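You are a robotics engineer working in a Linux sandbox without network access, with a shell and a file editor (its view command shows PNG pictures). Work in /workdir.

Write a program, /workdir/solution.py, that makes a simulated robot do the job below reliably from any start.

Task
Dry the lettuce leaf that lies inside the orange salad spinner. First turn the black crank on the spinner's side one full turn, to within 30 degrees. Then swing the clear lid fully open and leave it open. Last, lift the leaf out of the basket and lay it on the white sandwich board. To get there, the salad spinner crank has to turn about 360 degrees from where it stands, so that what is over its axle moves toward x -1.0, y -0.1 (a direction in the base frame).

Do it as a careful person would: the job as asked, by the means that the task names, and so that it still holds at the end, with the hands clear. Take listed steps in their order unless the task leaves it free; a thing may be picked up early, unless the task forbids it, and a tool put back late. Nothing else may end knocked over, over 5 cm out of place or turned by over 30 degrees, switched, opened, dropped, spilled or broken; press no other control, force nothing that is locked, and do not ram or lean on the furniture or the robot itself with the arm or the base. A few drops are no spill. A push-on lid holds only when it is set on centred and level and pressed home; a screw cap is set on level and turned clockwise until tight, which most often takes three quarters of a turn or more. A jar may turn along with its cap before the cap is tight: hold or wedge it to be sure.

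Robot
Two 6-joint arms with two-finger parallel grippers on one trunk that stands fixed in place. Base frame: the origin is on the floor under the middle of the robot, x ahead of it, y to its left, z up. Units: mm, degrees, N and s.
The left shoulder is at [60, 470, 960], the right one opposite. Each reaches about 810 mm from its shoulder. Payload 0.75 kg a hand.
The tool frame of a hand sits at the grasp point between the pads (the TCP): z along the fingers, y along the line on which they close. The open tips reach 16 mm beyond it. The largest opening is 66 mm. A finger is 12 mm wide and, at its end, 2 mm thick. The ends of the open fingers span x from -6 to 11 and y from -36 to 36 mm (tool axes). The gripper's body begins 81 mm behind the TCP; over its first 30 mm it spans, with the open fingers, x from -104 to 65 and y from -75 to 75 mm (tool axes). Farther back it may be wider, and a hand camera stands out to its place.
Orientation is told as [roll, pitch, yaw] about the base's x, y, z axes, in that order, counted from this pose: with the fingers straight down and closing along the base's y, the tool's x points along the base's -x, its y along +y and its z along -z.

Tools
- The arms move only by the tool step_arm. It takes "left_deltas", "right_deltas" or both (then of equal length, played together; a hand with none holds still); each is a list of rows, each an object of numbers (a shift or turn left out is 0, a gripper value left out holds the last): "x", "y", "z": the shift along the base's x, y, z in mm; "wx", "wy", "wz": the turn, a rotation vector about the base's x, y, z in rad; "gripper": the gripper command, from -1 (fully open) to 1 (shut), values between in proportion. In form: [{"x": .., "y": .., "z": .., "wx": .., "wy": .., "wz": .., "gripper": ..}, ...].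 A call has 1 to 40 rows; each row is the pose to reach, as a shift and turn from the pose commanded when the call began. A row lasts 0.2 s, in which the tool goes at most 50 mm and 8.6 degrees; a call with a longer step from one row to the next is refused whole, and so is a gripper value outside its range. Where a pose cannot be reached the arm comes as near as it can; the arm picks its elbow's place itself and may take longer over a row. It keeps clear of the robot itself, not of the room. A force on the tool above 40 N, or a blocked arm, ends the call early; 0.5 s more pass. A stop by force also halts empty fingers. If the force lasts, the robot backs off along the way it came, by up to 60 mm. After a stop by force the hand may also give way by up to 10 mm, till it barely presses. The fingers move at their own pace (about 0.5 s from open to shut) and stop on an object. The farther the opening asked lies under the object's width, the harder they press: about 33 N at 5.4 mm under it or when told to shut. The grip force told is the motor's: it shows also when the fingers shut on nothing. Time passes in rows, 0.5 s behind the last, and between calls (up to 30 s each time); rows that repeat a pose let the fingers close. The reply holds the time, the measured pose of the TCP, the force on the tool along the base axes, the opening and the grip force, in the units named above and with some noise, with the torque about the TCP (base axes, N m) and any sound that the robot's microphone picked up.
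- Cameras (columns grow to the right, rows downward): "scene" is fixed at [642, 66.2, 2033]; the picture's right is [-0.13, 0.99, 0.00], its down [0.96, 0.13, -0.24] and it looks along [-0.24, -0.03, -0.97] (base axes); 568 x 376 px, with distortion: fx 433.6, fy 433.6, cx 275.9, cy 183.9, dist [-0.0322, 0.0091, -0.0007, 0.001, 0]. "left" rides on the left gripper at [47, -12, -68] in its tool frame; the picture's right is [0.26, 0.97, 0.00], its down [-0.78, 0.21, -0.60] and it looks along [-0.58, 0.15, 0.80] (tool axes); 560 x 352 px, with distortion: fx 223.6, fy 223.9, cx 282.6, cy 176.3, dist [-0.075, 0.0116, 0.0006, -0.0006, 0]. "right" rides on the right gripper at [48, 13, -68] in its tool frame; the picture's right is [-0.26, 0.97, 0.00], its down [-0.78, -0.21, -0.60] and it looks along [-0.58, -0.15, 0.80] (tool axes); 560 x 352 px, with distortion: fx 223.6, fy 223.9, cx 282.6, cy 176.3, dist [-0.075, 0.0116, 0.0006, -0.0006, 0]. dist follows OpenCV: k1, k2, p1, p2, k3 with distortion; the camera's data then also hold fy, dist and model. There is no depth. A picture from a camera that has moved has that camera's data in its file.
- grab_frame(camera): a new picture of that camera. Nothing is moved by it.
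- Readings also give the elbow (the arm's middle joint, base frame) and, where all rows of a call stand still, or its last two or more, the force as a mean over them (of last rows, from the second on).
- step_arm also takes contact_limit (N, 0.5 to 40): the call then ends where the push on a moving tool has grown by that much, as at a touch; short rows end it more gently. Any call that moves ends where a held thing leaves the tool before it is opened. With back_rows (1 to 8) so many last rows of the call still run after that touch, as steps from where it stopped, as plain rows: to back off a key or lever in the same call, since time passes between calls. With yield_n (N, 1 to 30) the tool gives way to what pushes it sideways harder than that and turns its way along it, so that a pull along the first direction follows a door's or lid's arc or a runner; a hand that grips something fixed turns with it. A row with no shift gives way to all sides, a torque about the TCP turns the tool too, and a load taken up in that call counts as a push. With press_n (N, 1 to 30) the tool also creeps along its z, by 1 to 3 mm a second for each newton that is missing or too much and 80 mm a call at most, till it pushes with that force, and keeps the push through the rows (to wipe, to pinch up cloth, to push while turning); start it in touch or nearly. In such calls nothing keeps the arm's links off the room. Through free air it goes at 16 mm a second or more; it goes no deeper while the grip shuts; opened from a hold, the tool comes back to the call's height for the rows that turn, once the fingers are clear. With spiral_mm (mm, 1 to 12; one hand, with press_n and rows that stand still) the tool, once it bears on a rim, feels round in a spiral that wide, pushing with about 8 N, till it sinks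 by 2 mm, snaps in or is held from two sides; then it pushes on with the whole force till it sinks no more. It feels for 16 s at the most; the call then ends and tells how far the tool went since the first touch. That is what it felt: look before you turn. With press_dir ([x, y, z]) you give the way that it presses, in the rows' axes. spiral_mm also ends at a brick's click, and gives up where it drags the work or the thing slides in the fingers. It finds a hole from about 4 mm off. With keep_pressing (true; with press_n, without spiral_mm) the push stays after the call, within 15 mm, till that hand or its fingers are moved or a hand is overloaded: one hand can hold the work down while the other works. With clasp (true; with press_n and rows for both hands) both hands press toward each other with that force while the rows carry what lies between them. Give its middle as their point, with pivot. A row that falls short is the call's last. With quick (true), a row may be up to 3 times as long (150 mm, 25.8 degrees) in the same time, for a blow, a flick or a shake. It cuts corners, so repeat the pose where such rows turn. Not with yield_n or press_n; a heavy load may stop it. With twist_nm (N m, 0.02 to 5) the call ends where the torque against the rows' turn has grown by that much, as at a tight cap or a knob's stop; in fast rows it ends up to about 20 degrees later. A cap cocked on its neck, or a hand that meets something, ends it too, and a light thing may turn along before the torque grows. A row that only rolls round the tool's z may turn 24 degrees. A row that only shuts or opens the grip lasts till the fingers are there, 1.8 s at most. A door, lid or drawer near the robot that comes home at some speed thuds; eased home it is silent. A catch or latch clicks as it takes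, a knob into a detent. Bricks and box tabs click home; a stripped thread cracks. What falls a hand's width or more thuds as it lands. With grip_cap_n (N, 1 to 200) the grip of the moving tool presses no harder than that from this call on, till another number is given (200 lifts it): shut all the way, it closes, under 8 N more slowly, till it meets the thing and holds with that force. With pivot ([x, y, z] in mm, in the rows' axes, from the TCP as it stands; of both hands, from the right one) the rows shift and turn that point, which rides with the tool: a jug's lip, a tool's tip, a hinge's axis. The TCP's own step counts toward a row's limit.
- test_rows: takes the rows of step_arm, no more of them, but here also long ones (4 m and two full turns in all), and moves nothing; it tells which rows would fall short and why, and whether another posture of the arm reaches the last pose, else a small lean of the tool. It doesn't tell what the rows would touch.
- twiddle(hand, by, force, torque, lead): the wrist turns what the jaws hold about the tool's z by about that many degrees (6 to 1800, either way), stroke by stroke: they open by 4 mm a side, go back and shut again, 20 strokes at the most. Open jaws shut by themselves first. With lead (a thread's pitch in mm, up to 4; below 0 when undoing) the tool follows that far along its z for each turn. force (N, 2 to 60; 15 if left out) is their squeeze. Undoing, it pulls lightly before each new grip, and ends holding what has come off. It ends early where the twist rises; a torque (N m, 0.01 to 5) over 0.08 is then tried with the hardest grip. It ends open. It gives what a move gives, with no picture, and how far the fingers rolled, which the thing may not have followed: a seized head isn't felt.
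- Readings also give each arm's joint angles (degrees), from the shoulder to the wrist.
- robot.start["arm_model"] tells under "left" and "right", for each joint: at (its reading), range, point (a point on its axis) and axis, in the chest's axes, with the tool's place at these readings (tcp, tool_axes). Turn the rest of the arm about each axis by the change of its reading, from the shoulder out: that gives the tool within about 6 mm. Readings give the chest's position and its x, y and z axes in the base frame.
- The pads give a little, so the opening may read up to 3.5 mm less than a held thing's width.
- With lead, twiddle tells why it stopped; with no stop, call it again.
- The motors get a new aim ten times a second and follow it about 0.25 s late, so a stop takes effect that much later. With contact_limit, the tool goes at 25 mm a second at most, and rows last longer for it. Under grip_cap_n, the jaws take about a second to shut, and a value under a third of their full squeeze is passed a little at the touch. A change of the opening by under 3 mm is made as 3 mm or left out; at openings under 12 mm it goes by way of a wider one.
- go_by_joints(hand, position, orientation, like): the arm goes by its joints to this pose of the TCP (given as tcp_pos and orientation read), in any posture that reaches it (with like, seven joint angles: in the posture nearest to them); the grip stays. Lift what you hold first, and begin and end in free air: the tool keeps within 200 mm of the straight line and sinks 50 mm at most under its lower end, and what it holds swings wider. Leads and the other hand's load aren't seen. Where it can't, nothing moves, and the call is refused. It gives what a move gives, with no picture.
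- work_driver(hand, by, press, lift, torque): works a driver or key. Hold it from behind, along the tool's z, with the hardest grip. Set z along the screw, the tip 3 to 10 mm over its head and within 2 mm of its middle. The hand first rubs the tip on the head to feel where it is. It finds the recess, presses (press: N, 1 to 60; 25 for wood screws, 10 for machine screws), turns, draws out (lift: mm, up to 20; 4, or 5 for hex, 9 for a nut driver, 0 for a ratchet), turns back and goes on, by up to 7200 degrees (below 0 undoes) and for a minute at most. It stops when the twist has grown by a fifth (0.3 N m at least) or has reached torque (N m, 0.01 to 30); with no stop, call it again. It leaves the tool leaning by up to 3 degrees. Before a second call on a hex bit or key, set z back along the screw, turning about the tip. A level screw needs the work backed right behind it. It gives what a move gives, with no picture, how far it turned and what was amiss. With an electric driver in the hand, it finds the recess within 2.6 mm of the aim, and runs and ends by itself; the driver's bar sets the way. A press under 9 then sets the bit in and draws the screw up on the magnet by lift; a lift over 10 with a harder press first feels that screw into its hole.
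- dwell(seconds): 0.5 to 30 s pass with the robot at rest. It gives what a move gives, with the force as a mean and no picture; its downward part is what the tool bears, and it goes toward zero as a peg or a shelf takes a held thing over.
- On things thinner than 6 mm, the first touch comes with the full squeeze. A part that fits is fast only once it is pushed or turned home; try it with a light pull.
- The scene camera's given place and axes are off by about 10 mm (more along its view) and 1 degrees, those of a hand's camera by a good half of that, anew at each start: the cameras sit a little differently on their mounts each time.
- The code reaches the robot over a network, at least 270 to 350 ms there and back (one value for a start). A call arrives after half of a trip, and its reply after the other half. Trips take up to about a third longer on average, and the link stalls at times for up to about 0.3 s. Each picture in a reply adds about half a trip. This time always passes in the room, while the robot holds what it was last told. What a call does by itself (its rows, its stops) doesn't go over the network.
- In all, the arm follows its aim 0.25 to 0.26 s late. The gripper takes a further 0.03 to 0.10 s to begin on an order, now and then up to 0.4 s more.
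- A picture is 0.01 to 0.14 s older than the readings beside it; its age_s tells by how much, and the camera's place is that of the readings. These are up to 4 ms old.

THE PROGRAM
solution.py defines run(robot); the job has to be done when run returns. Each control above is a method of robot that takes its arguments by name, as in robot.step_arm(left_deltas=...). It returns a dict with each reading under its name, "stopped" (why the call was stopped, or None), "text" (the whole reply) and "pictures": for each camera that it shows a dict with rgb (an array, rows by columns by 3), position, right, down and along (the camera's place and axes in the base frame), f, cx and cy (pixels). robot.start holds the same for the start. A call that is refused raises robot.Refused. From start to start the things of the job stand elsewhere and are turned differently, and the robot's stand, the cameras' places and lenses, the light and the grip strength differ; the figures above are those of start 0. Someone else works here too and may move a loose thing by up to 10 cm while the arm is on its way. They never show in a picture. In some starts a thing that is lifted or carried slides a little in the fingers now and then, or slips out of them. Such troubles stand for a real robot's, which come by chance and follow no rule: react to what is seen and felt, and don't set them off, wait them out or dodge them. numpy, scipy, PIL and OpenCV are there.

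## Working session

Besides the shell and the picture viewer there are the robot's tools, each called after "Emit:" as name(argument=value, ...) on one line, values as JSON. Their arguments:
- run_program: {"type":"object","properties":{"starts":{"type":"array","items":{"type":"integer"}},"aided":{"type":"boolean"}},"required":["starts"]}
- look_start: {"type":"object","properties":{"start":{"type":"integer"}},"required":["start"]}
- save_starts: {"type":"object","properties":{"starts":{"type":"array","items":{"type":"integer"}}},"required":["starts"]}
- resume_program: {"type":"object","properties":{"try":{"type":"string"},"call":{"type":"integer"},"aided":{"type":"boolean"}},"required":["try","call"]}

Start 0 reads:
clock: 0.0
left_tcp_pos: [300.5, 470.6, 1157.6]
left_orientation: [0.0, 0.4, 0.0]
left_force: [0.3, -1.9, -0.7]
left_torque: [-0.01, -0.04, -0.02]
left_opening: 66.0
left_finger_force: 0.1
left_joint angles: [-0.1, -19.3, 0.0, 90.9, 0.0, 108.8, -0.2]
left_elbow: [16.9, 470.0, 1263.2]
right_tcp_pos: [300.0, -469.8, 1157.8]
right_orientation: [0.1, 0.4, -0.1]
right_force: [-0.1, -0.1, 0.1]
right_torque: [-0.04, -0.03, 0.0]
right_opening: 66.0
right_finger_force: 0.2
right_joint angles: [0.0, -19.3, 0.0, 91.0, 0.1, 108.8, 0.1]
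right_elbow: [17.0, -469.9, 1263.0]
chest position: [0.1, 0.0, 960.0]
chest axes: [[1.0, 0.0, 0.0], [0.0, 1.0, 0.0], [0.0, 0.0, 1.0]]
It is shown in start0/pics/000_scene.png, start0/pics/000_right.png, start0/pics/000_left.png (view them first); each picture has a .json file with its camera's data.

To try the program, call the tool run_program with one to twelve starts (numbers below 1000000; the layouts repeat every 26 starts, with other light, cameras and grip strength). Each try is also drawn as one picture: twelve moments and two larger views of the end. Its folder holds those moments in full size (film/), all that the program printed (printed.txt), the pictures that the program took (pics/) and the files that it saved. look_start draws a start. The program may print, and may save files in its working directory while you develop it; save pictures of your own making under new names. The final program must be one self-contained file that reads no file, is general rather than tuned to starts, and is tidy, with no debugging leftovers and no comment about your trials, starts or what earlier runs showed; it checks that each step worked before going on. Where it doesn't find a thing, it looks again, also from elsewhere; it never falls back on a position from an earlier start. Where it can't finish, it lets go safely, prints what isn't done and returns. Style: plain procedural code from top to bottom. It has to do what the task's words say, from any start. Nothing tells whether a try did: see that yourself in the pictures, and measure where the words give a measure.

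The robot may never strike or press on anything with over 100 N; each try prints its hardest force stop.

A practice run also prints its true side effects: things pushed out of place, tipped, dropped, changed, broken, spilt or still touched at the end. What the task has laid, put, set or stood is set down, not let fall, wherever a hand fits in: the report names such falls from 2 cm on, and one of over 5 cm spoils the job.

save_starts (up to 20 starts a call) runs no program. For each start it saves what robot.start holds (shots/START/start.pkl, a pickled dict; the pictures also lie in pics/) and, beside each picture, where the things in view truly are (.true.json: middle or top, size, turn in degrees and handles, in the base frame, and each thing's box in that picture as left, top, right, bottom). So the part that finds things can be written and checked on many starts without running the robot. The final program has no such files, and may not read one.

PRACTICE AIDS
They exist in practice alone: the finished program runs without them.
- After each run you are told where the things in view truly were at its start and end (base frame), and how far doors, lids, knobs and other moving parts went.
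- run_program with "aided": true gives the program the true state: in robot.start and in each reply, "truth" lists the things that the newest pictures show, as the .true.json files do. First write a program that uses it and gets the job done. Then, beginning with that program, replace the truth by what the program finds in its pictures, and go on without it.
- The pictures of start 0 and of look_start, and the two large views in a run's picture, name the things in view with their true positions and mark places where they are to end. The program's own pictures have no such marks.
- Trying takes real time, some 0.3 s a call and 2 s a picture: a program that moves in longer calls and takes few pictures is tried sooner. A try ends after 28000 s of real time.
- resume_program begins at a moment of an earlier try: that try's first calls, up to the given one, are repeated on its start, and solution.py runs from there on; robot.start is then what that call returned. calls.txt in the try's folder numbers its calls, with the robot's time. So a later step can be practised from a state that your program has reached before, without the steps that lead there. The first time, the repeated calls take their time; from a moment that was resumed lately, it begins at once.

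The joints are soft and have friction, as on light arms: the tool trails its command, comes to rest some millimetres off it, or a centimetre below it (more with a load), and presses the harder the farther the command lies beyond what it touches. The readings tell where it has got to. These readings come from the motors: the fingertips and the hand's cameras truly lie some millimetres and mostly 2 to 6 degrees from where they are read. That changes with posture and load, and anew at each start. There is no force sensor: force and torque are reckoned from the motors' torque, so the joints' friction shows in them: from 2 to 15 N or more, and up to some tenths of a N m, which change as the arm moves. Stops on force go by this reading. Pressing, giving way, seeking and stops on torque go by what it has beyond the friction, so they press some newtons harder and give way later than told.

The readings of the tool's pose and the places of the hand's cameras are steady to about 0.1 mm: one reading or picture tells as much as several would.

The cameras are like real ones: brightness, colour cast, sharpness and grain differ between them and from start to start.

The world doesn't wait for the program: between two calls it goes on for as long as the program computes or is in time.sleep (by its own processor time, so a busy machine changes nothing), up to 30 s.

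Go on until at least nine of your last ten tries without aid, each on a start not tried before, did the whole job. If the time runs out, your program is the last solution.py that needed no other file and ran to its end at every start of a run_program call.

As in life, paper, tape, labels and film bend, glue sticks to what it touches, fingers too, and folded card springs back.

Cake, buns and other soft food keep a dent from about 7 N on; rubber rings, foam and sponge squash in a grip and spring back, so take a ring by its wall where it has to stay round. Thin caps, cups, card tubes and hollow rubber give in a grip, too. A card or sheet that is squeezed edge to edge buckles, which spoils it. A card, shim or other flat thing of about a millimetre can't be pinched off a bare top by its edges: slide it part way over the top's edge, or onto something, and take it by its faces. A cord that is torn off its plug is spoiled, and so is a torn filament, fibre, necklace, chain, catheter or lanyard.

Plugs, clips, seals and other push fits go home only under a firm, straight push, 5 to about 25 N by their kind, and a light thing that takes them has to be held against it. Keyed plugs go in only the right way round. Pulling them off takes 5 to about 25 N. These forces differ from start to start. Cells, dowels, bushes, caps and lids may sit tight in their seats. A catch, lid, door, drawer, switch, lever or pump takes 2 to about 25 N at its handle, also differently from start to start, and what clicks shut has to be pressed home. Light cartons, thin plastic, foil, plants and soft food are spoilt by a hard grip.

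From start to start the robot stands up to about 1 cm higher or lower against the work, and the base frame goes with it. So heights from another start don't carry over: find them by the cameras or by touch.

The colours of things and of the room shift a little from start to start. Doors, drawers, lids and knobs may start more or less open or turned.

```bash
cd /workdir; ls -laR . | head -50; cat start0/pics/*.json; nproc; python3 -c "import cv2, scipy, numpy; print(cv2.__version__, scipy.__version__, numpy.__version__)"
```

```text
.:
total 16
drwxr-xr-x  4 agent agent 4096 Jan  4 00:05 .
drwxr-xr-x 22 root  root  4096 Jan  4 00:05 ..
drwxr-xr-x  2 agent agent 4096 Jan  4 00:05 pics
drwxr-xr-x  3 agent agent 4096 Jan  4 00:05 start0

./pics:
total 8
drwxr-xr-x 2 agent agent 4096 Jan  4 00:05 .
drwxr-xr-x 4 agent agent 4096 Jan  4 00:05 ..

./start0:
total 12
drwxr-xr-x 3 agent agent 4096 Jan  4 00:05 .
drwxr-xr-x 4 agent agent 4096 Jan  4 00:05 ..
drwxr-xr-x 2 agent agent 4096 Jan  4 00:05 pics

./start0/pics:
total 888
drwxr-xr-x 2 agent agent   4096 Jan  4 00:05 .
drwxr-xr-x 3 agent agent   4096 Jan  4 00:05 ..
-rw-r--r-- 1 agent agent    274 Jan  1  1970 000_left.json
-rw-r--r-- 1 agent agent 281466 Jan  1  1970 000_left.png
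-rw-r--r-- 1 agent agent    276 Jan  1  1970 000_right.json
-rw-r--r-- 1 agent agent 291565 Jan  1  1970 000_right.png
-rw-r--r-- 1 agent agent    273 Jan  1  1970 000_scene.json
-rw-r--r-- 1 agent agent 307740 Jan  1  1970 000_scene.png
{"position": [253.5, 457.1, 1225.9], "right": [-0.2541, 0.9672, -0.0001], "down": [0.781, 0.2052, 0.5898], "along": [0.5705, 0.1499, -0.8075], "f": 223.6, "cx": 282.6, "cy": 176.3, "fy": 223.9, "dist": [-0.075, 0.0116, 0.0006, -0.0006, 0], "model": "radial", "age_s": 0.032}{"position": [252.6, -457.0, 1227.6], "right": [0.259, 0.9659, -0.0024], "down": [0.7796, -0.2075, 0.5908], "along": [0.5702, -0.1549, -0.8068], "f": 223.6, "cx": 282.6, "cy": 176.3, "fy": 223.9, "dist": [-0.075, 0.0116, 0.0006, -0.0006, 0], "model": "radial", "age_s": 0.018}{"position": [642.0, 66.2, 2033.0], "right": [-0.1307, 0.9914, 0.0], "down": [0.9622, 0.1269, -0.2409], "along": [-0.2388, -0.0315, -0.9705], "f": 433.6, "cx": 275.9, "cy": 183.9, "fy": 433.6, "dist": [-0.0322, 0.0091, -0.0007, 0.001, 0], "model": "radial", "age_s": 0.042}2
4.12.0 1.16.1 2.3.5
```

View /workdir/start0/pics/000_scene.png

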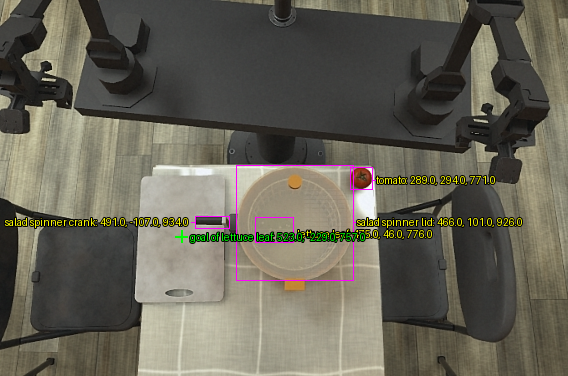

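View /workdir/start0/pics/000_right.png

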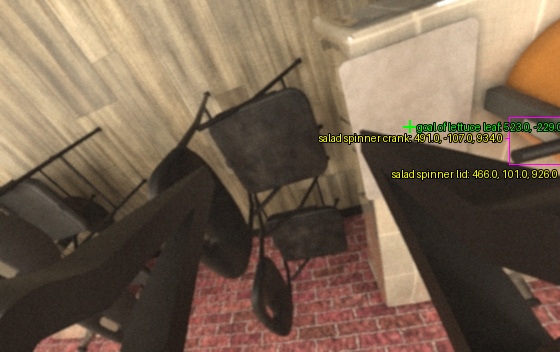

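View /workdir/start0/pics/000_left.png

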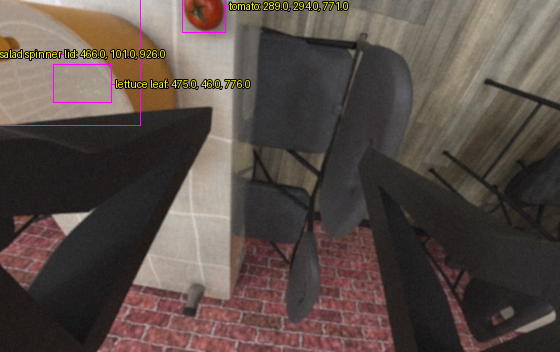

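Emit:
save_starts(starts=[0,1,2,3,4,5,6,7,8,9,10,11,12,13,14,15,16,17,18,19])

```text
shots/0: start.pkl, pics/000_scene.true.json, pics/000_right.true.json, pics/000_left.true.json
shots/1: start.pkl, pics/000_scene.true.json, pics/000_right.true.json, pics/000_left.true.json
shots/2: start.pkl, pics/000_scene.true.json, pics/000_right.true.json, pics/000_left.true.json
shots/3: start.pkl, pics/000_scene.true.json, pics/000_right.true.json, pics/000_left.true.json
shots/4: start.pkl, pics/000_scene.true.json, pics/000_right.true.json, pics/000_left.true.json
shots/5: start.pkl, pics/000_scene.true.json, pics/000_right.true.json, pics/000_left.true.json
shots/6: start.pkl, pics/000_scene.true.json, pics/000_right.true.json, pics/000_left.true.json
shots/7: start.pkl, pics/000_scene.true.json, pics/000_right.true.json, pics/000_left.true.json
shots/8: start.pkl, pics/000_scene.true.json, pics/000_right.true.json, pics/000_left.true.json
shots/9: start.pkl, pics/000_scene.true.json, pics/000_right.true.json, pics/000_left.true.json
shots/10: start.pkl, pics/000_scene.true.json, pics/000_right.true.json, pics/000_left.true.json
shots/11: start.pkl, pics/000_scene.true.json, pics/000_right.true.json, pics/000_left.true.json
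shots/12: start.pkl, pics/000_scene.true.json, pics/000_right.true.json, pics/000_left.true.json
shots/13: start.pkl, pics/000_scene.true.json, pics/000_right.true.json, pics/000_left.true.json
shots/14: start.pkl, pics/000_scene.true.json, pics/000_right.true.json, pics/000_left.true.json
shots/15: start.pkl, pics/000_scene.true.json, pics/000_right.true.json, pics/000_left.true.json
shots/16: start.pkl, pics/000_scene.true.json, pics/000_right.true.json, pics/000_left.true.json
shots/17: start.pkl, pics/000_scene.true.json, pics/000_right.true.json, pics/000_left.true.json
shots/18: start.pkl, pics/000_scene.true.json, pics/000_right.true.json, pics/000_left.true.json
shots/19: start.pkl, pics/000_scene.true.json, pics/000_right.true.json, pics/000_left.true.json
```

Emit:
save_starts(starts=[20,21,22,23,24,25,26,27,28,29,30,31,32,33,34,35,36,37,38,39])

```text
shots/20: start.pkl, pics/000_scene.true.json, pics/000_right.true.json, pics/000_left.true.json
shots/21: start.pkl, pics/000_scene.true.json, pics/000_right.true.json, pics/000_left.true.json
shots/22: start.pkl, pics/000_scene.true.json, pics/000_right.true.json, pics/000_left.true.json
shots/23: start.pkl, pics/000_scene.true.json, pics/000_right.true.json, pics/000_left.true.json
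shots/24: start.pkl, pics/000_scene.true.json, pics/000_right.true.json, pics/000_left.true.json
shots/25: start.pkl, pics/000_scene.true.json, pics/000_right.true.json, pics/000_left.true.json
shots/26: start.pkl, pics/000_scene.true.json, pics/000_right.true.json, pics/000_left.true.json
shots/27: start.pkl, pics/000_scene.true.json, pics/000_right.true.json, pics/000_left.true.json
shots/28: start.pkl, pics/000_scene.true.json, pics/000_right.true.json, pics/000_left.true.json
shots/29: start.pkl, pics/000_scene.true.json, pics/000_right.true.json, pics/000_left.true.json
shots/30: start.pkl, pics/000_scene.true.json, pics/000_right.true.json, pics/000_left.true.json
shots/31: start.pkl, pics/000_scene.true.json, pics/000_right.true.json, pics/000_left.true.json
shots/32: start.pkl, pics/000_scene.true.json, pics/000_right.true.json, pics/000_left.true.json
shots/33: start.pkl, pics/000_scene.true.json, pics/000_right.true.json, pics/000_left.true.json
shots/34: start.pkl, pics/000_scene.true.json, pics/000_right.true.json, pics/000_left.true.json
shots/35: start.pkl, pics/000_scene.true.json, pics/000_right.true.json, pics/000_left.true.json
shots/36: start.pkl, pics/000_scene.true.json, pics/000_right.true.json, pics/000_left.true.json
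shots/37: start.pkl, pics/000_scene.true.json, pics/000_right.true.json, pics/000_left.true.json
shots/38: start.pkl, pics/000_scene.true.json, pics/000_right.true.json, pics/000_left.true.json
shots/39: start.pkl, pics/000_scene.true.json, pics/000_right.true.json, pics/000_left.true.json
```

```bash
cd /workdir; ls -la shots/0 shots/0/pics; cat shots/0/pics/*.true.json; echo; python3 -c "
import pickle
s=pickle.load(open('shots/0/start.pkl','rb'))
for k,v in s.items():
    if k=='pictures':
        for c,p in v.items(): print(c,{a:(b if a!='rgb' else b.shape) for a,b in p.items()})
    else: print(k,':',v)
"
```

```text
shots/0:
total 1800
drwxr-xr-x  3 agent agent    4096 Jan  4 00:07 .
drwxr-xr-x 42 agent agent    4096 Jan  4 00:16 ..
drwxr-xr-x  2 agent agent    4096 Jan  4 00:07 pics
-rw-r--r--  1 agent agent 1828347 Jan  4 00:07 start.pkl

shots/0/pics:
total 928
drwxr-xr-x 2 agent agent   4096 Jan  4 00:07 .
drwxr-xr-x 3 agent agent   4096 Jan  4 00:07 ..
-rw-r--r-- 1 agent agent    274 Jan  1  1970 000_left.json
-rw-r--r-- 1 agent agent 293650 Jan  1  1970 000_left.png
-rw-r--r-- 1 agent agent    907 Jan  1  1970 000_left.true.json
-rw-r--r-- 1 agent agent    276 Jan  1  1970 000_right.json
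-rw-r--r-- 1 agent agent 305449 Jan  1  1970 000_right.png
-rw-r--r-- 1 agent agent    882 Jan  1  1970 000_right.true.json
-rw-r--r-- 1 agent agent    273 Jan  1  1970 000_scene.json
-rw-r--r-- 1 agent agent 311421 Jan  1  1970 000_scene.png
-rw-r--r-- 1 agent agent    940 Jan  1  1970 000_scene.true.json
{"time_s": 0.0, "things": [{"name": "salad spinner crank", "centre": [491.0, -107.0, 934.0], "handles": [[492.0, -123.0, 944.0]], "moves": "turns", "axis": [0.1, -0.99, 0.0], "pivot": [488.0, -78.0, 879.0], "now": -0.0, "shut_open": [0.0, 360.0]}, {"name": "salad spinner lid", "centre": [466.0, 101.0, 926.0], "handles": [[370.0, 91.0, 956.0]], "moves": "turns", "axis": [-0.1, 0.99, 0.0], "pivot": [629.0, 117.0, 929.0], "now": -0.0, "shut_open": [0.0, 100.0], "box": [-6, -10, 140, 125]}, {"name": "lettuce leaf", "centre": [475.0, 46.0, 776.0], "size": [60.0, 100.0, 14.0], "yaw": 6.0, "tilt": 0, "foot_top_z": [769.0, 783.0], "box": [53, 64, 111, 102]}, {"name": "board", "top": [523.0, -229.0, 757.0], "size": [350.0, 234.0], "yaw": 7.0}, {"name": "tomato", "centre": [289.0, 294.0, 771.0], "size": [66.0, 66.0, 50.0], "yaw": 6.0, "tilt": 0, "foot_top_z": [746.0, 796.0], "box": [182, -14, 225, 32]}]}{"time_s": 0.0, "things": [{"name": "salad spinner crank", "centre": [491.0, -107.0, 934.0], "handles": [[492.0, -123.0, 944.0]], "moves": "turns", "axis": [0.1, -0.99, 0.0], "pivot": [488.0, -78.0, 879.0], "now": -0.0, "shut_open": [0.0, 360.0], "box": [509, 117, 570, 164]}, {"name": "salad spinner lid", "centre": [466.0, 101.0, 926.0], "handles": [[370.0, 91.0, 956.0]], "moves": "turns", "axis": [-0.1, 0.99, 0.0], "pivot": [629.0, 117.0, 929.0], "now": -0.0, "shut_open": [0.0, 100.0], "box": [566, 153, 570, 168]}, {"name": "lettuce leaf", "centre": [475.0, 46.0, 776.0], "size":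 [60.0, 100.0, 14.0], "yaw": 6.0, "tilt": 0, "foot_top_z": [769.0, 783.0]}, {"name": "board", "top": [523.0, -229.0, 757.0], "size": [350.0, 234.0], "yaw": 7.0}, {"name": "tomato", "centre": [289.0, 294.0, 771.0], "size": [66.0, 66.0, 50.0], "yaw": 6.0, "tilt": 0, "foot_top_z": [746.0, 796.0]}]}{"time_s": 0.0, "things": [{"name": "salad spinner crank", "centre": [491.0, -107.0, 934.0], "handles": [[492.0, -123.0, 944.0]], "moves": "turns", "axis": [0.1, -0.99, 0.0], "pivot": [488.0, -78.0, 879.0], "now": -0.0, "shut_open": [0.0, 360.0], "box": [195, 216, 229, 228]}, {"name": "salad spinner lid", "centre": [466.0, 101.0, 926.0], "handles": [[370.0, 91.0, 956.0]], "moves": "turns", "axis": [-0.1, 0.99, 0.0], "pivot": [629.0, 117.0, 929.0], "now": -0.0, "shut_open": [0.0, 100.0], "box": [236, 165, 353, 280]}, {"name": "lettuce leaf", "centre": [475.0, 46.0, 776.0], "size": [60.0, 100.0, 14.0], "yaw": 6.0, "tilt": 0, "foot_top_z": [769.0, 783.0], "box": [255, 217, 293, 242]}, {"name": "board", "top": [523.0, -229.0, 757.0], "size": [350.0, 234.0], "yaw": 7.0}, {"name": "tomato", "centre": [289.0, 294.0, 771.0], "size": [66.0, 66.0, 50.0], "yaw": 6.0, "tilt": 0, "foot_top_z": [746.0, 796.0], "box": [350, 167, 372, 189]}]}
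stopped : None
text : clock: 0.0
left_tcp_pos: [300.5, 470.6, 1157.6]
left_orientation: [0.0, 0.4, 0.0]
left_force: [0.3, -1.9, -0.7]
left_torque: [-0.01, -0.04, -0.02]
left_opening: 66.0
left_finger_force: 0.1
left_joint angles: [-0.1, -19.3, 0.0, 90.9, 0.0, 108.8, -0.2]
left_elbow: [16.9, 470.0, 1263.2]
right_tcp_pos: [300.0, -469.8, 1157.8]
right_orientation: [0.1, 0.4, -0.1]
right_force: [-0.1, -0.1, 0.1]
right_torque: [-0.04, -0.03, 0.0]
right_opening: 66.0
right_finger_force: 0.2
right_joint angles: [0.0, -19.3, 0.0, 91.0, 0.1, 108.8, 0.1]
right_elbow: [17.0, -469.9, 1263.0]
chest position: [0.1, 0.0, 960.0]
chest axes: [[1.0, 0.0, 0.0], [0.0, 1.0, 0.0], [0.0, 0.0, 1.0]]
clock : 0.0
left_tcp_pos : [300.5, 470.6, 1157.6]
left_orientation : [0.0, 0.4, 0.0]
left_force : [0.3, -1.9, -0.7]
left_torque : [-0.01, -0.04, -0.02]
left_opening : 66.0
left_finger_force : 0.1
left_joint angles : [-0.1, -19.3, 0.0, 90.9, 0.0, 108.8, -0.2]
left_elbow : [16.9, 470.0, 1263.2]
right_tcp_pos : [300.0, -469.8, 1157.8]
right_orientation : [0.1, 0.4, -0.1]
right_force : [-0.1, -0.1, 0.1]
right_torque : [-0.04, -0.03, 0.0]
right_opening : 66.0
right_finger_force : 0.2
right_joint angles : [0.0, -19.3, 0.0, 91.0, 0.1, 108.8, 0.1]
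right_elbow : [17.0, -469.9, 1263.0]
chest position : [0.1, 0.0, 960.0]
chest axes : [[1.0, 0.0, 0.0], [0.0, 1.0, 0.0], [0.0, 0.0, 1.0]]
scene {'position': array([ 642. ,   66.2, 2033. ]), 'right': array([-0.1307,  0.9914,  0.    ]), 'down': array([ 0.9622,  0.1269, -0.2409]), 'along': array([-0.2388, -0.0315, -0.9705]), 'f': 433.6, 'cx': 275.9, 'cy': 183.9, 'fy': 433.6, 'dist': array([-0.0322,  0.0091, -0.0007,  0.001 ,  0.    ]), 'model': 'radial', 'age_s': 0.042, 'rgb': (376, 568, 3)}
right {'position': array([ 252.6, -457. , 1227.6]), 'right': array([ 0.259 ,  0.9659, -0.0024]), 'down': array([ 0.7796, -0.2075,  0.5908]), 'along': array([ 0.5702, -0.1549, -0.8068]), 'f': 223.6, 'cx': 282.6, 'cy': 176.3, 'fy': 223.9, 'dist': array([-0.075 ,  0.0116,  0.0006, -0.0006,  0.    ]), 'model': 'radial', 'age_s': 0.018, 'rgb': (352, 560, 3)}
left {'position': array([ 253.5,  457.1, 1225.9]), 'right': array([-2.541e-01,  9.672e-01, -1.000e-04]), 'down': array([0.781 , 0.2052, 0.5898]), 'along': array([ 0.5705,  0.1499, -0.8075]), 'f': 223.6, 'cx': 282.6, 'cy': 176.3, 'fy': 223.9, 'dist': array([-0.075 ,  0.0116,  0.0006, -0.0006,  0.    ]), 'model': 'radial', 'age_s': 0.032, 'rgb': (352, 560, 3)}
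arm_model : {'left': {'at': [-0.12, -19.25, 0.0, 90.89, 0.02, 108.82, -0.2], 'range': [[-175.0, 175.0], [-104.0, 70.0], [0.0, 0.0], [2.0, 178.0], [-175.0, 175.0], [-105.0, 126.0], [-175.0, 175.0]], 'point': [[60.0, 470.0, -48.1], [60.0, 470.0, 0.0], [60.0, 470.0, 0.0], [17.3, 469.9, 302.9], [207.1, 470.3, 365.9], [302.0, 470.5, 397.4], [301.2, 470.5, 292.6]], 'axis': [[0.0, 0.0, -1.0], [-0.0022, 1.0, 0.0], [0.0, 0.0, 0.0], [-0.0022, 1.0, 0.0], [-0.9491, -0.0021, -0.315], [-0.002, 1.0, -0.0004], [0.008, 0.0004, 1.0]], 'slides': [False, False, False, False, False, False, False], 'tcp': [300.5, 470.4, 197.6], 'tool_axes': [[-1.0, 0.0006, 0.0072], [0.0006, 1.0, -0.0004], [-0.0072, -0.0004, -1.0]]}, 'right': {'at': [0.0, -19.34, 0.0, 90.95, 0.1, 108.83, 0.1], 'range': [[-175.0, 175.0], [-104.0, 70.0], [0.0, 0.0], [2.0, 178.0], [-175.0, 175.0], [-105.0, 126.0], [-175.0, 175.0]], 'point': [[60.0, -470.0, -48.0], [60.0, -470.0, 0.0], [60.0, -470.0, 0.0], [16.8, -470.0, 302.8], [206.6, -470.0, 365.9], [301.5, -470.0, 397.4], [300.7, -469.8, 292.7]], 'axis': [[0.0, 0.0, 1.0], [0.0, 1.0, 0.0], [0.0, 0.0, 0.0], [0.0, 1.0, 0.0], [0.9489, 0.0, 0.3155], [-0.0005, 1.0, 0.0017], [-0.0076, 0.0017, -1.0]], 'slides': [False, False, False, False, False, False, False], 'tcp': [300.0, -469.7, 197.7], 'tool_axes': [[-1.0, 0.0019, 0.0069], [0.0019, 1.0, 0.0017], [-0.0068, 0.0017, -1.0]]}}
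```

```bash
cd /workdir; cat > tab.py <<'E'
import json,pickle,numpy as np,glob,os
for i in sorted(int(os.path.basename(p)) for p in glob.glob('shots/*')):
    T={}
    for c in ('scene','left','right'):
        for t in json.load(open(f'shots/{i}/pics/000_{c}.true.json'))['things']: T.setdefault(t['name'],t)
    s=pickle.load(open(f'shots/{i}/start.pkl','rb'))
    c=T['salad spinner crank'];l=T['salad spinner lid'];f=T['lettuce leaf'];b=T['board']
    print(i,'crank',c['pivot'],c['handles'][0],c['axis'],c['now'],'lid',l['centre'],l['pivot'],l['handles'][0],l['now'],l['shut_open'])
    print('    leaf',f['centre'],f['size'],f['yaw'],'board',b['top'],b['size'],b['yaw'],[(k,v.get('centre',v.get('top'))) for k,v in T.items() if k not in('salad spinner crank','salad spinner lid','lettuce leaf','board')], s['pictures']['scene']['position'], s['pictures']['scene']['f'])
E
python3 tab.py
python3 -c "
from PIL import Image
for k in range(3):
    M=Image.new('RGB',(568*3,376*3))
    for j in range(9):
        M.paste(Image.open(f'shots/{k*9+j}/pics/000_scene.png'),(568*(j%3),376*(j//3)))
    M.save(f'm{k}.png')
"
```

```text
0 crank [488.0, -78.0, 879.0] [492.0, -123.0, 944.0] [0.1, -0.99, 0.0] -0.0 lid [466.0, 101.0, 926.0] [629.0, 117.0, 929.0] [370.0, 91.0, 956.0] -0.0 [0.0, 100.0]
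    leaf [475.0, 46.0, 776.0] [60.0, 100.0, 14.0] 6.0 board [523.0, -229.0, 757.0] [350.0, 234.0] 7.0 [('tomato', [289.0, 294.0, 771.0])] [ 642.    66.2 2033. ] 433.6
1 crank [501.0, 112.0, 882.0] [498.0, 68.0, 947.0] [-0.07, -1.0, 0.0] -0.0 lid [510.0, 292.0, 929.0] [673.0, 281.0, 932.0] [413.0, 299.0, 959.0] -0.0 [0.0, 100.0]
    leaf [510.0, 237.0, 779.0] [60.0, 100.0, 14.0] -4.0 board [483.0, -36.0, 760.0] [350.0, 234.0] -4.0 [('tomato', [368.0, 512.0, 775.0]), ('salad spinner basket', [513.0, 292.0, 805.0])] [ 669.4 -149.4 2016.9] 388.2
2 crank [475.0, -30.0, 877.0] [473.0, -75.0, 942.0] [-0.05, -1.0, 0.0] -0.0 lid [480.0, 150.0, 924.0] [643.0, 142.0, 927.0] [383.0, 154.0, 954.0] -0.0 [0.0, 100.0]
    leaf [481.0, 95.0, 774.0] [60.0, 100.0, 14.0] -3.0 board [469.0, -171.0, 755.0] [350.0, 234.0] 177.0 [('tomato', [333.0, 367.0, 769.0])] [ 503.4   20.4 2032.5] 499.6
3 crank [529.0, 42.0, 879.0] [531.0, -3.0, 944.0] [0.03, -1.0, 0.0] -0.0 lid [521.0, 222.0, 926.0] [684.0, 227.0, 929.0] [424.0, 219.0, 956.0] -0.0 [0.0, 100.0]
    leaf [526.0, 167.0, 776.0] [60.0, 100.0, 14.0] 2.0 board [529.0, -117.0, 757.0] [350.0, 234.0] -180.0 [('tomato', [358.0, 427.0, 771.0])] [ 698.9  -40.4 2028.5] 442.4
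4 crank [481.0, 139.0, 886.0] [478.0, 94.0, 951.0] [-0.07, -1.0, 0.0] -0.0 lid [490.0, 319.0, 933.0] [653.0, 307.0, 936.0] [394.0, 326.0, 963.0] -0.0 [0.0, 100.0]
    leaf [490.0, 264.0, 783.0] [60.0, 100.0, 14.0] -4.0 board [542.0, -8.0, 764.0] [350.0, 234.0] 176.0 [('tomato', [349.0, 539.0, 778.0]), ('salad spinner basket', [494.0, 319.0, 809.0]), ('salad spinner', [505.0, 305.0, 847.0])] [ 419.9  190.8 2034.3] 475.3
5 crank [408.0, -791.0, 891.0] [403.0, -836.0, 956.0] [-0.09, -1.0, 0.0] -0.0 lid [421.0, -612.0, 938.0] [584.0, -627.0, 941.0] [325.0, -603.0, 968.0] -0.0 [0.0, 100.0]
    leaf [419.0, -667.0, 788.0] [60.0, 100.0, 14.0] -5.0 board [500.0, -948.0, 769.0] [350.0, 234.0] 174.0 [('tomato', [285.0, -388.0, 784.0]), ('salad spinner basket', [425.0, -612.0, 814.0]), ('salad spinner', [436.0, -626.0, 852.0])] [  226.9 -1332.3  1817.1] 292.8
6 crank [431.0, -756.0, 892.0] [428.0, -801.0, 957.0] [-0.05, -1.0, 0.0] -0.0 lid [436.0, -576.0, 939.0] [599.0, -583.0, 942.0] [339.0, -571.0, 969.0] -0.0 [0.0, 100.0]
    leaf [436.0, -631.0, 789.0] [60.0, 100.0, 14.0] -3.0 board [429.0, -903.0, 770.0] [350.0, 234.0] -4.0 [('salad spinner basket', [439.0, -576.0, 815.0]), ('salad spinner', [451.0, -589.0, 853.0]), ('tomato', [289.0, -359.0, 784.0])] [1230.2 -987.2 1828.4] 447.0
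7 crank [520.0, 81.0, 885.0] [518.0, 36.0, 950.0] [-0.05, -1.0, 0.0] -0.0 lid [526.0, 260.0, 932.0] [689.0, 252.0, 935.0] [430.0, 266.0, 962.0] -0.0 [0.0, 100.0]
    leaf [527.0, 206.0, 782.0] [60.0, 100.0, 14.0] -3.0 board [532.0, -84.0, 763.0] [350.0, 234.0] 177.0 [('tomato', [381.0, 478.0, 778.0])] [ 577.5  -19.3 2056.1] 291.6
8 crank [496.0, 30.0, 878.0] [501.0, -15.0, 943.0] [0.1, -0.99, 0.0] -0.0 lid [475.0, 209.0, 925.0] [637.0, 225.0, 928.0] [378.0, 199.0, 955.0] -0.0 [0.0, 100.0]
    leaf [483.0, 154.0, 775.0] [60.0, 100.0, 14.0] 6.0 board [533.0, -124.0, 756.0] [350.0, 234.0] -174.0 [('tomato', [297.0, 401.0, 771.0])] [ 716.4  167.9 2004. ] 456.8
9 crank [527.0, 144.0, 890.0] [521.0, 99.0, 955.0] [-0.12, -0.99, 0.0] -0.0 lid [545.0, 323.0, 937.0] [707.0, 303.0, 940.0] [449.0, 334.0, 967.0] -0.0 [0.0, 100.0]
    leaf [541.0, 268.0, 787.0] [60.0, 100.0, 14.0] -7.0 board [490.0, 2.0, 768.0] [350.0, 234.0] -7.0 [('tomato', [414.0, 550.0, 782.0]), ('salad spinner basket', [548.0, 322.0, 813.0])] [ 594.3   -6.9 2072.5] 411.5
10 crank [473.0, -325.0, 884.0] [473.0, -370.0, 949.0] [-0.01, -1.0, 0.0] -0.0 lid [473.0, -145.0, 931.0] [636.0, -148.0, 934.0] [376.0, -144.0, 961.0] -0.0 [0.0, 100.0]
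    leaf [475.0, -200.0, 781.0] [60.0, 100.0, 14.0] -1.0 board [451.0, -470.0, 762.0] [350.0, 234.0] -1.0 [('sandwich board', [451.0, -470.0, 756.0])] [ 819.5  -98.9 2128.4] 499.6
11 crank [482.0, 38.0, 876.0] [481.0, -7.0, 941.0] [0.0, -1.0, 0.0] -0.0 lid [479.0, 218.0, 923.0] [642.0, 217.0, 926.0] [382.0, 218.0, 953.0] -0.0 [0.0, 100.0]
    leaf [482.0, 163.0, 773.0] [60.0, 100.0, 14.0] 0.0 board [461.0, -107.0, 754.0] [350.0, 234.0] 0.0 [('tomato', [323.0, 428.0, 768.0])] [ 326.6  310.9 1965. ] 485.5
12 crank [480.0, -34.0, 875.0] [481.0, -79.0, 940.0] [0.02, -1.0, 0.0] -0.0 lid [474.0, 146.0, 922.0] [637.0, 149.0, 925.0] [377.0, 144.0, 952.0] -0.0 [0.0, 100.0]
    leaf [478.0, 91.0, 772.0] [60.0, 100.0, 14.0] 1.0 board [463.0, -179.0, 753.0] [350.0, 234.0] 1.0 [('tomato', [313.0, 353.0, 767.0])] [ 126.2   63.2 1968. ] 359.9
13 crank [455.0, -288.0, 873.0] [452.0, -332.0, 938.0] [-0.08, -1.0, 0.0] -0.0 lid [467.0, -108.0, 920.0] [630.0, -122.0, 923.0] [371.0, -100.0, 950.0] -0.0 [0.0, 100.0]
    leaf [466.0, -163.0, 770.0] [60.0, 100.0, 14.0] -5.0 board [423.0, -430.0, 751.0] [350.0, 234.0] -5.0 [('sandwich board', [423.0, -430.0, 746.0])] [ 334.2 -162.3 2145.9] 499.6
14 crank [497.0, -65.0, 880.0] [503.0, -110.0, 945.0] [0.11, -0.99, 0.0] -0.0 lid [474.0, 113.0, 927.0] [636.0, 132.0, 930.0] [378.0, 102.0, 957.0] -0.0 [0.0, 100.0]
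    leaf [483.0, 59.0, 777.0] [60.0, 100.0, 14.0] 6.0 board [494.0, -211.0, 758.0] [350.0, 234.0] 6.0 [('tomato', [294.0, 304.0, 772.0])] [ 685.1  107.3 2017.7] 439.1
15 crank [487.0, 52.0, 882.0] [487.0, 7.0, 947.0] [-0.01, -1.0, 0.0] -0.0 lid [485.0, 232.0, 929.0] [648.0, 231.0, 932.0] [388.0, 233.0, 959.0] -0.0 [0.0, 100.0]
    leaf [488.0, 177.0, 779.0] [60.0, 100.0, 14.0] 0.0 board [467.0, -93.0, 760.0] [350.0, 234.0] 0.0 [('tomato', [329.0, 443.0, 774.0])] [ 656.1   -8.7 2012.4] 435.4
16 crank [469.0, 181.0, 877.0] [473.0, 136.0, 942.0] [0.07, -1.0, 0.0] -0.0 lid [453.0, 360.0, 924.0] [616.0, 372.0, 927.0] [356.0, 353.0, 954.0] -0.0 [0.0, 100.0]
    leaf [460.0, 306.0, 774.0] [60.0, 100.0, 14.0] 4.0 board [460.0, 35.0, 755.0] [350.0, 234.0] 4.0 [('tomato', [281.0, 558.0, 769.0]), ('salad spinner basket', [456.0, 361.0, 800.0]), ('salad spinner', [469.0, 349.0, 838.0])] [ 670.3 -210.1 2015.8] 404.2
17 crank [476.0, 14.0, 875.0] [471.0, -30.0, 940.0] [-0.12, -0.99, 0.0] -0.0 lid [494.0, 193.0, 922.0] [656.0, 174.0, 925.0] [398.0, 205.0, 952.0] -0.0 [0.0, 100.0]
    leaf [491.0, 139.0, 772.0] [60.0, 100.0, 14.0] -7.0 board [439.0, -127.0, 753.0] [350.0, 234.0] -7.0 [('tomato', [363.0, 421.0, 767.0])] [ 349.1   -8.3 2035.5] 370.5
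18 crank [538.0, 67.0, 883.0] [542.0, 22.0, 948.0] [0.07, -1.0, 0.0] -0.0 lid [523.0, 246.0, 930.0] [686.0, 257.0, 933.0] [427.0, 240.0, 960.0] -0.0 [0.0, 100.0]
    leaf [530.0, 192.0, 780.0] [60.0, 100.0, 14.0] 4.0 board [528.0, -79.0, 761.0] [350.0, 234.0] 4.0 [('tomato', [353.0, 445.0, 775.0])] [ 351.1 -218.5 2023.2] 360.9
19 crank [487.0, 2.0, 884.0] [491.0, -43.0, 949.0] [0.11, -0.99, 0.0] -0.0 lid [464.0, 180.0, 930.0] [626.0, 198.0, 934.0] [368.0, 170.0, 961.0] -0.0 [0.0, 100.0]
    leaf [473.0, 126.0, 781.0] [60.0, 100.0, 14.0] 6.0 board [482.0, -145.0, 762.0] [350.0, 234.0] 6.0 [('tomato', [285.0, 372.0, 776.0])] [  84.5   19.4 1973.8] 455.1
20 crank [483.0, -1.0, 884.0] [487.0, -46.0, 949.0] [0.1, -1.0, 0.0] -0.0 lid [463.0, 178.0, 931.0] [625.0, 194.0, 934.0] [366.0, 169.0, 961.0] -0.0 [0.0, 100.0]
    leaf [471.0, 124.0, 781.0] [60.0, 100.0, 14.0] 5.0 board [477.0, -147.0, 762.0] [350.0, 234.0] 5.0 [('tomato', [286.0, 372.0, 776.0])] [ 146.1 -138.4 1985.7] 344.3
21 crank [491.0, -23.0, 877.0] [492.0, -68.0, 942.0] [0.02, -1.0, 0.0] -0.0 lid [484.0, 157.0, 924.0] [647.0, 160.0, 927.0] [388.0, 155.0, 954.0] -0.0 [0.0, 100.0]
    leaf [489.0, 102.0, 774.0] [60.0, 100.0, 14.0] 1.0 board [475.0, -168.0, 755.0] [350.0, 234.0] 1.0 [('tomato', [323.0, 363.0, 769.0])] [  79.1   24.8 1954.9] 382.1
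22 crank [466.0, 24.0, 880.0] [470.0, -21.0, 945.0] [0.09, -1.0, 0.0] -0.0 lid [447.0, 203.0, 927.0] [609.0, 218.0, 930.0] [350.0, 194.0, 957.0] -0.0 [0.0, 100.0]
    leaf [455.0, 149.0, 777.0] [60.0, 100.0, 14.0] 5.0 board [459.0, -122.0, 758.0] [350.0, 234.0] 5.0 [('tomato', [272.0, 398.0, 772.0])] [ 459.3  -61.4 2032.2] 431.1
23 crank [537.0, 28.0, 877.0] [539.0, -17.0, 942.0] [0.06, -1.0, 0.0] -0.0 lid [523.0, 208.0, 924.0] [686.0, 217.0, 927.0] [426.0, 202.0, 954.0] -0.0 [0.0, 100.0]
    leaf [529.0, 153.0, 774.0] [60.0, 100.0, 14.0] 3.0 board [525.0, -118.0, 755.0] [350.0, 234.0] 3.0 [('tomato', [354.0, 408.0, 769.0])] [ 692.6  -69.9 2032.4] 450.8
24 crank [447.0, -763.0, 892.0] [446.0, -808.0, 957.0] [-0.03, -1.0, 0.0] -0.0 lid [449.0, -583.0, 939.0] [613.0, -588.0, 942.0] [353.0, -579.0, 969.0] -0.0 [0.0, 100.0]
    leaf [451.0, -637.0, 789.0] [60.0, 100.0, 14.0] -2.0 board [422.0, -907.0, 770.0] [350.0, 234.0] -2.0 [('tomato', [299.0, -368.0, 784.0]), ('salad spinner basket', [453.0, -583.0, 815.0]), ('salad spinner', [465.0, -596.0, 853.0])] [ 865.1 -984.8 2095.1] 489.9
25 crank [493.0, -492.0, 893.0] [493.0, -537.0, 958.0] [-0.02, -1.0, 0.0] -0.0 lid [494.0, -312.0, 940.0] [657.0, -315.0, 943.0] [397.0, -311.0, 970.0] -0.0 [0.0, 100.0]
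    leaf [496.0, -367.0, 790.0] [60.0, 100.0, 14.0] -1.0 board [471.0, -637.0, 771.0] [350.0, 234.0] -1.0 [('salad spinner', [509.0, -325.0, 854.0]), ('salad spinner basket', [497.0, -312.0, 816.0])] [ 703.9  -19.9 2243. ] 452.0
26 crank [467.0, 121.0, 881.0] [472.0, 76.0, 946.0] [0.1, -0.99, 0.0] -0.0 lid [446.0, 300.0, 928.0] [608.0, 316.0, 931.0] [350.0, 290.0, 958.0] -0.0 [0.0, 100.0]
    leaf [455.0, 245.0, 778.0] [60.0, 100.0, 14.0] 6.0 board [503.0, -30.0, 759.0] [350.0, 234.0] 7.0 [('tomato', [269.0, 493.0, 773.0]), ('salad spinner basket', [449.0, 300.0, 804.0]), ('salad spinner', [463.0, 289.0, 842.0])] [  85.3    9.1 1972.1] 420.4
27 crank [441.0, -786.0, 892.0] [438.0, -830.0, 957.0] [-0.07, -1.0, 0.0] -0.0 lid [450.0, -606.0, 939.0] [613.0, -617.0, 942.0] [353.0, -599.0, 969.0] -0.0 [0.0, 100.0]
    leaf [449.0, -661.0, 789.0] [60.0, 100.0, 14.0] -4.0 board [423.0, -934.0, 770.0] [350.0, 234.0] -4.0 [('tomato', [307.0, -386.0, 784.0]), ('salad spinner basket', [453.0, -606.0, 815.0]), ('salad spinner', [465.0, -619.0, 853.0])] [  259.7 -1068.4  2114.5] 276.0
28 crank [482.0, 119.0, 877.0] [480.0, 74.0, 942.0] [-0.05, -1.0, 0.0] -0.0 lid [487.0, 299.0, 924.0] [650.0, 292.0, 927.0] [390.0, 304.0, 954.0] -0.0 [0.0, 100.0]
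    leaf [487.0, 245.0, 774.0] [60.0, 100.0, 14.0] -3.0 board [476.0, -21.0, 755.0] [350.0, 234.0] 177.0 [('tomato', [340.0, 516.0, 769.0]), ('salad spinner basket', [490.0, 299.0, 800.0]), ('salad spinner', [502.0, 286.0, 838.0])] [ 741.8   20.7 1992.2] 437.4
29 crank [529.0, 42.0, 881.0] [531.0, -3.0, 946.0] [0.03, -1.0, 0.0] -0.0 lid [521.0, 222.0, 928.0] [684.0, 227.0, 931.0] [424.0, 219.0, 958.0] -0.0 [0.0, 100.0]
    leaf [526.0, 167.0, 778.0] [60.0, 100.0, 14.0] 2.0 board [529.0, -117.0, 759.0] [350.0, 234.0] -180.0 [('tomato', [358.0, 427.0, 774.0])] [ 573.   103.9 2044.7] 261.6
30 crank [474.0, 39.0, 881.0] [471.0, -6.0, 946.0] [-0.07, -1.0, 0.0] -0.0 lid [483.0, 219.0, 928.0] [646.0, 208.0, 931.0] [387.0, 226.0, 958.0] -0.0 [0.0, 100.0]
    leaf [483.0, 164.0, 778.0] [60.0, 100.0, 14.0] -4.0 board [534.0, -107.0, 759.0] [350.0, 234.0] 176.0 [('tomato', [342.0, 440.0, 773.0])] [ 725.1   72.  2011.3] 425.6
31 crank [490.0, -447.0, 891.0] [486.0, -492.0, 956.0] [-0.09, -1.0, 0.0] -0.0 lid [504.0, -268.0, 938.0] [666.0, -283.0, 941.0] [408.0, -259.0, 968.0] -0.0 [0.0, 100.0]
    leaf [502.0, -323.0, 788.0] [60.0, 100.0, 14.0] -5.0 board [583.0, -604.0, 769.0] [350.0, 234.0] 174.0 [('salad spinner', [518.0, -282.0, 852.0]), ('salad spinner basket', [507.0, -268.0, 814.0])] [ 813.  -209.3 2182.9] 448.3
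32 crank [520.0, 91.0, 882.0] [518.0, 46.0, 947.0] [-0.05, -1.0, 0.0] -0.0 lid [525.0, 271.0, 929.0] [688.0, 263.0, 932.0] [428.0, 275.0, 959.0] -0.0 [0.0, 100.0]
    leaf [525.0, 216.0, 779.0] [60.0, 100.0, 14.0] -3.0 board [518.0, -56.0, 760.0] [350.0, 234.0] -4.0 [('tomato', [378.0, 488.0, 774.0])] [6.4360e+02 6.0000e-01 2.0432e+03] 389.7
33 crank [520.0, 81.0, 882.0] [518.0, 36.0, 947.0] [-0.05, -1.0, 0.0] -0.0 lid [526.0, 260.0, 929.0] [689.0, 252.0, 932.0] [430.0, 266.0, 959.0] -0.0 [0.0, 100.0]
    leaf [527.0, 206.0, 779.0] [60.0, 100.0, 14.0] -3.0 board [532.0, -84.0, 760.0] [350.0, 234.0] 177.0 [('tomato', [381.0, 478.0, 774.0])] [ 641.1  196.3 2023. ] 468.6
34 crank [396.0, 770.0, 892.0] [431.0, 741.0, 957.0] [0.78, -0.63, 0.0] -0.0 lid [254.0, 881.0, 939.0] [357.0, 1007.0, 942.0] [193.0, 806.0, 969.0] -0.0 [0.0, 100.0]
    leaf [298.0, 849.0, 789.0] [60.0, 100.0, 14.0] 51.0 board [531.0, 687.0, 770.0] [350.0, 234.0] -129.0 [] [ 666.1   80.8 2305.9] 363.3
35 crank [527.0, 144.0, 887.0] [521.0, 99.0, 952.0] [-0.12, -0.99, 0.0] -0.0 lid [545.0, 323.0, 934.0] [707.0, 303.0, 937.0] [449.0, 334.0, 964.0] -0.0 [0.0, 100.0]
    leaf [541.0, 268.0, 784.0] [60.0, 100.0, 14.0] -7.0 board [490.0, 2.0, 765.0] [350.0, 234.0] -7.0 [('tomato', [414.0, 550.0, 779.0])] [ 556.    14.1 2073.3] 251.7
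36 crank [479.0, 74.0, 874.0] [478.0, 29.0, 939.0] [-0.01, -1.0, 0.0] -0.0 lid [478.0, 254.0, 921.0] [642.0, 252.0, 924.0] [382.0, 256.0, 951.0] -0.0 [0.0, 100.0]
    leaf [481.0, 200.0, 771.0] [60.0, 100.0, 14.0] -1.0 board [457.0, -70.0, 752.0] [350.0, 234.0] -1.0 [('tomato', [325.0, 467.0, 766.0])] [ 702.8  -45.4 1981. ] 424.7
37 crank [482.0, 38.0, 882.0] [481.0, -7.0, 947.0] [0.0, -1.0, 0.0] -0.0 lid [479.0, 218.0, 929.0] [642.0, 217.0, 932.0] [382.0, 218.0, 959.0] -0.0 [0.0, 100.0]
    leaf [482.0, 163.0, 779.0] [60.0, 100.0, 14.0] 0.0 board [461.0, -107.0, 760.0] [350.0, 234.0] 0.0 [('tomato', [323.0, 428.0, 775.0])] [ 644.4  -37.6 2010.8] 433.7
38 crank [480.0, -34.0, 875.0] [481.0, -79.0, 940.0] [0.02, -1.0, 0.0] -0.0 lid [474.0, 146.0, 922.0] [637.0, 149.0, 925.0] [377.0, 144.0, 952.0] -0.0 [0.0, 100.0]
    leaf [478.0, 91.0, 772.0] [60.0, 100.0, 14.0] 1.0 board [463.0, -179.0, 753.0] [350.0, 234.0] 1.0 [('tomato', [313.0, 353.0, 767.0])] [ 773.    -2.1 1966.9] 442.2
39 crank [489.0, 111.0, 888.0] [485.0, 66.0, 953.0] [-0.08, -1.0, 0.0] -0.0 lid [501.0, 291.0, 934.0] [664.0, 277.0, 938.0] [405.0, 299.0, 965.0] -0.0 [0.0, 100.0]
    leaf [500.0, 236.0, 785.0] [60.0, 100.0, 14.0] -5.0 board [457.0, -32.0, 766.0] [350.0, 234.0] -5.0 [('tomato', [363.0, 513.0, 780.0]), ('salad spinner basket', [504.0, 290.0, 811.0])] [  77.1    9.2 1973. ] 391.0
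```

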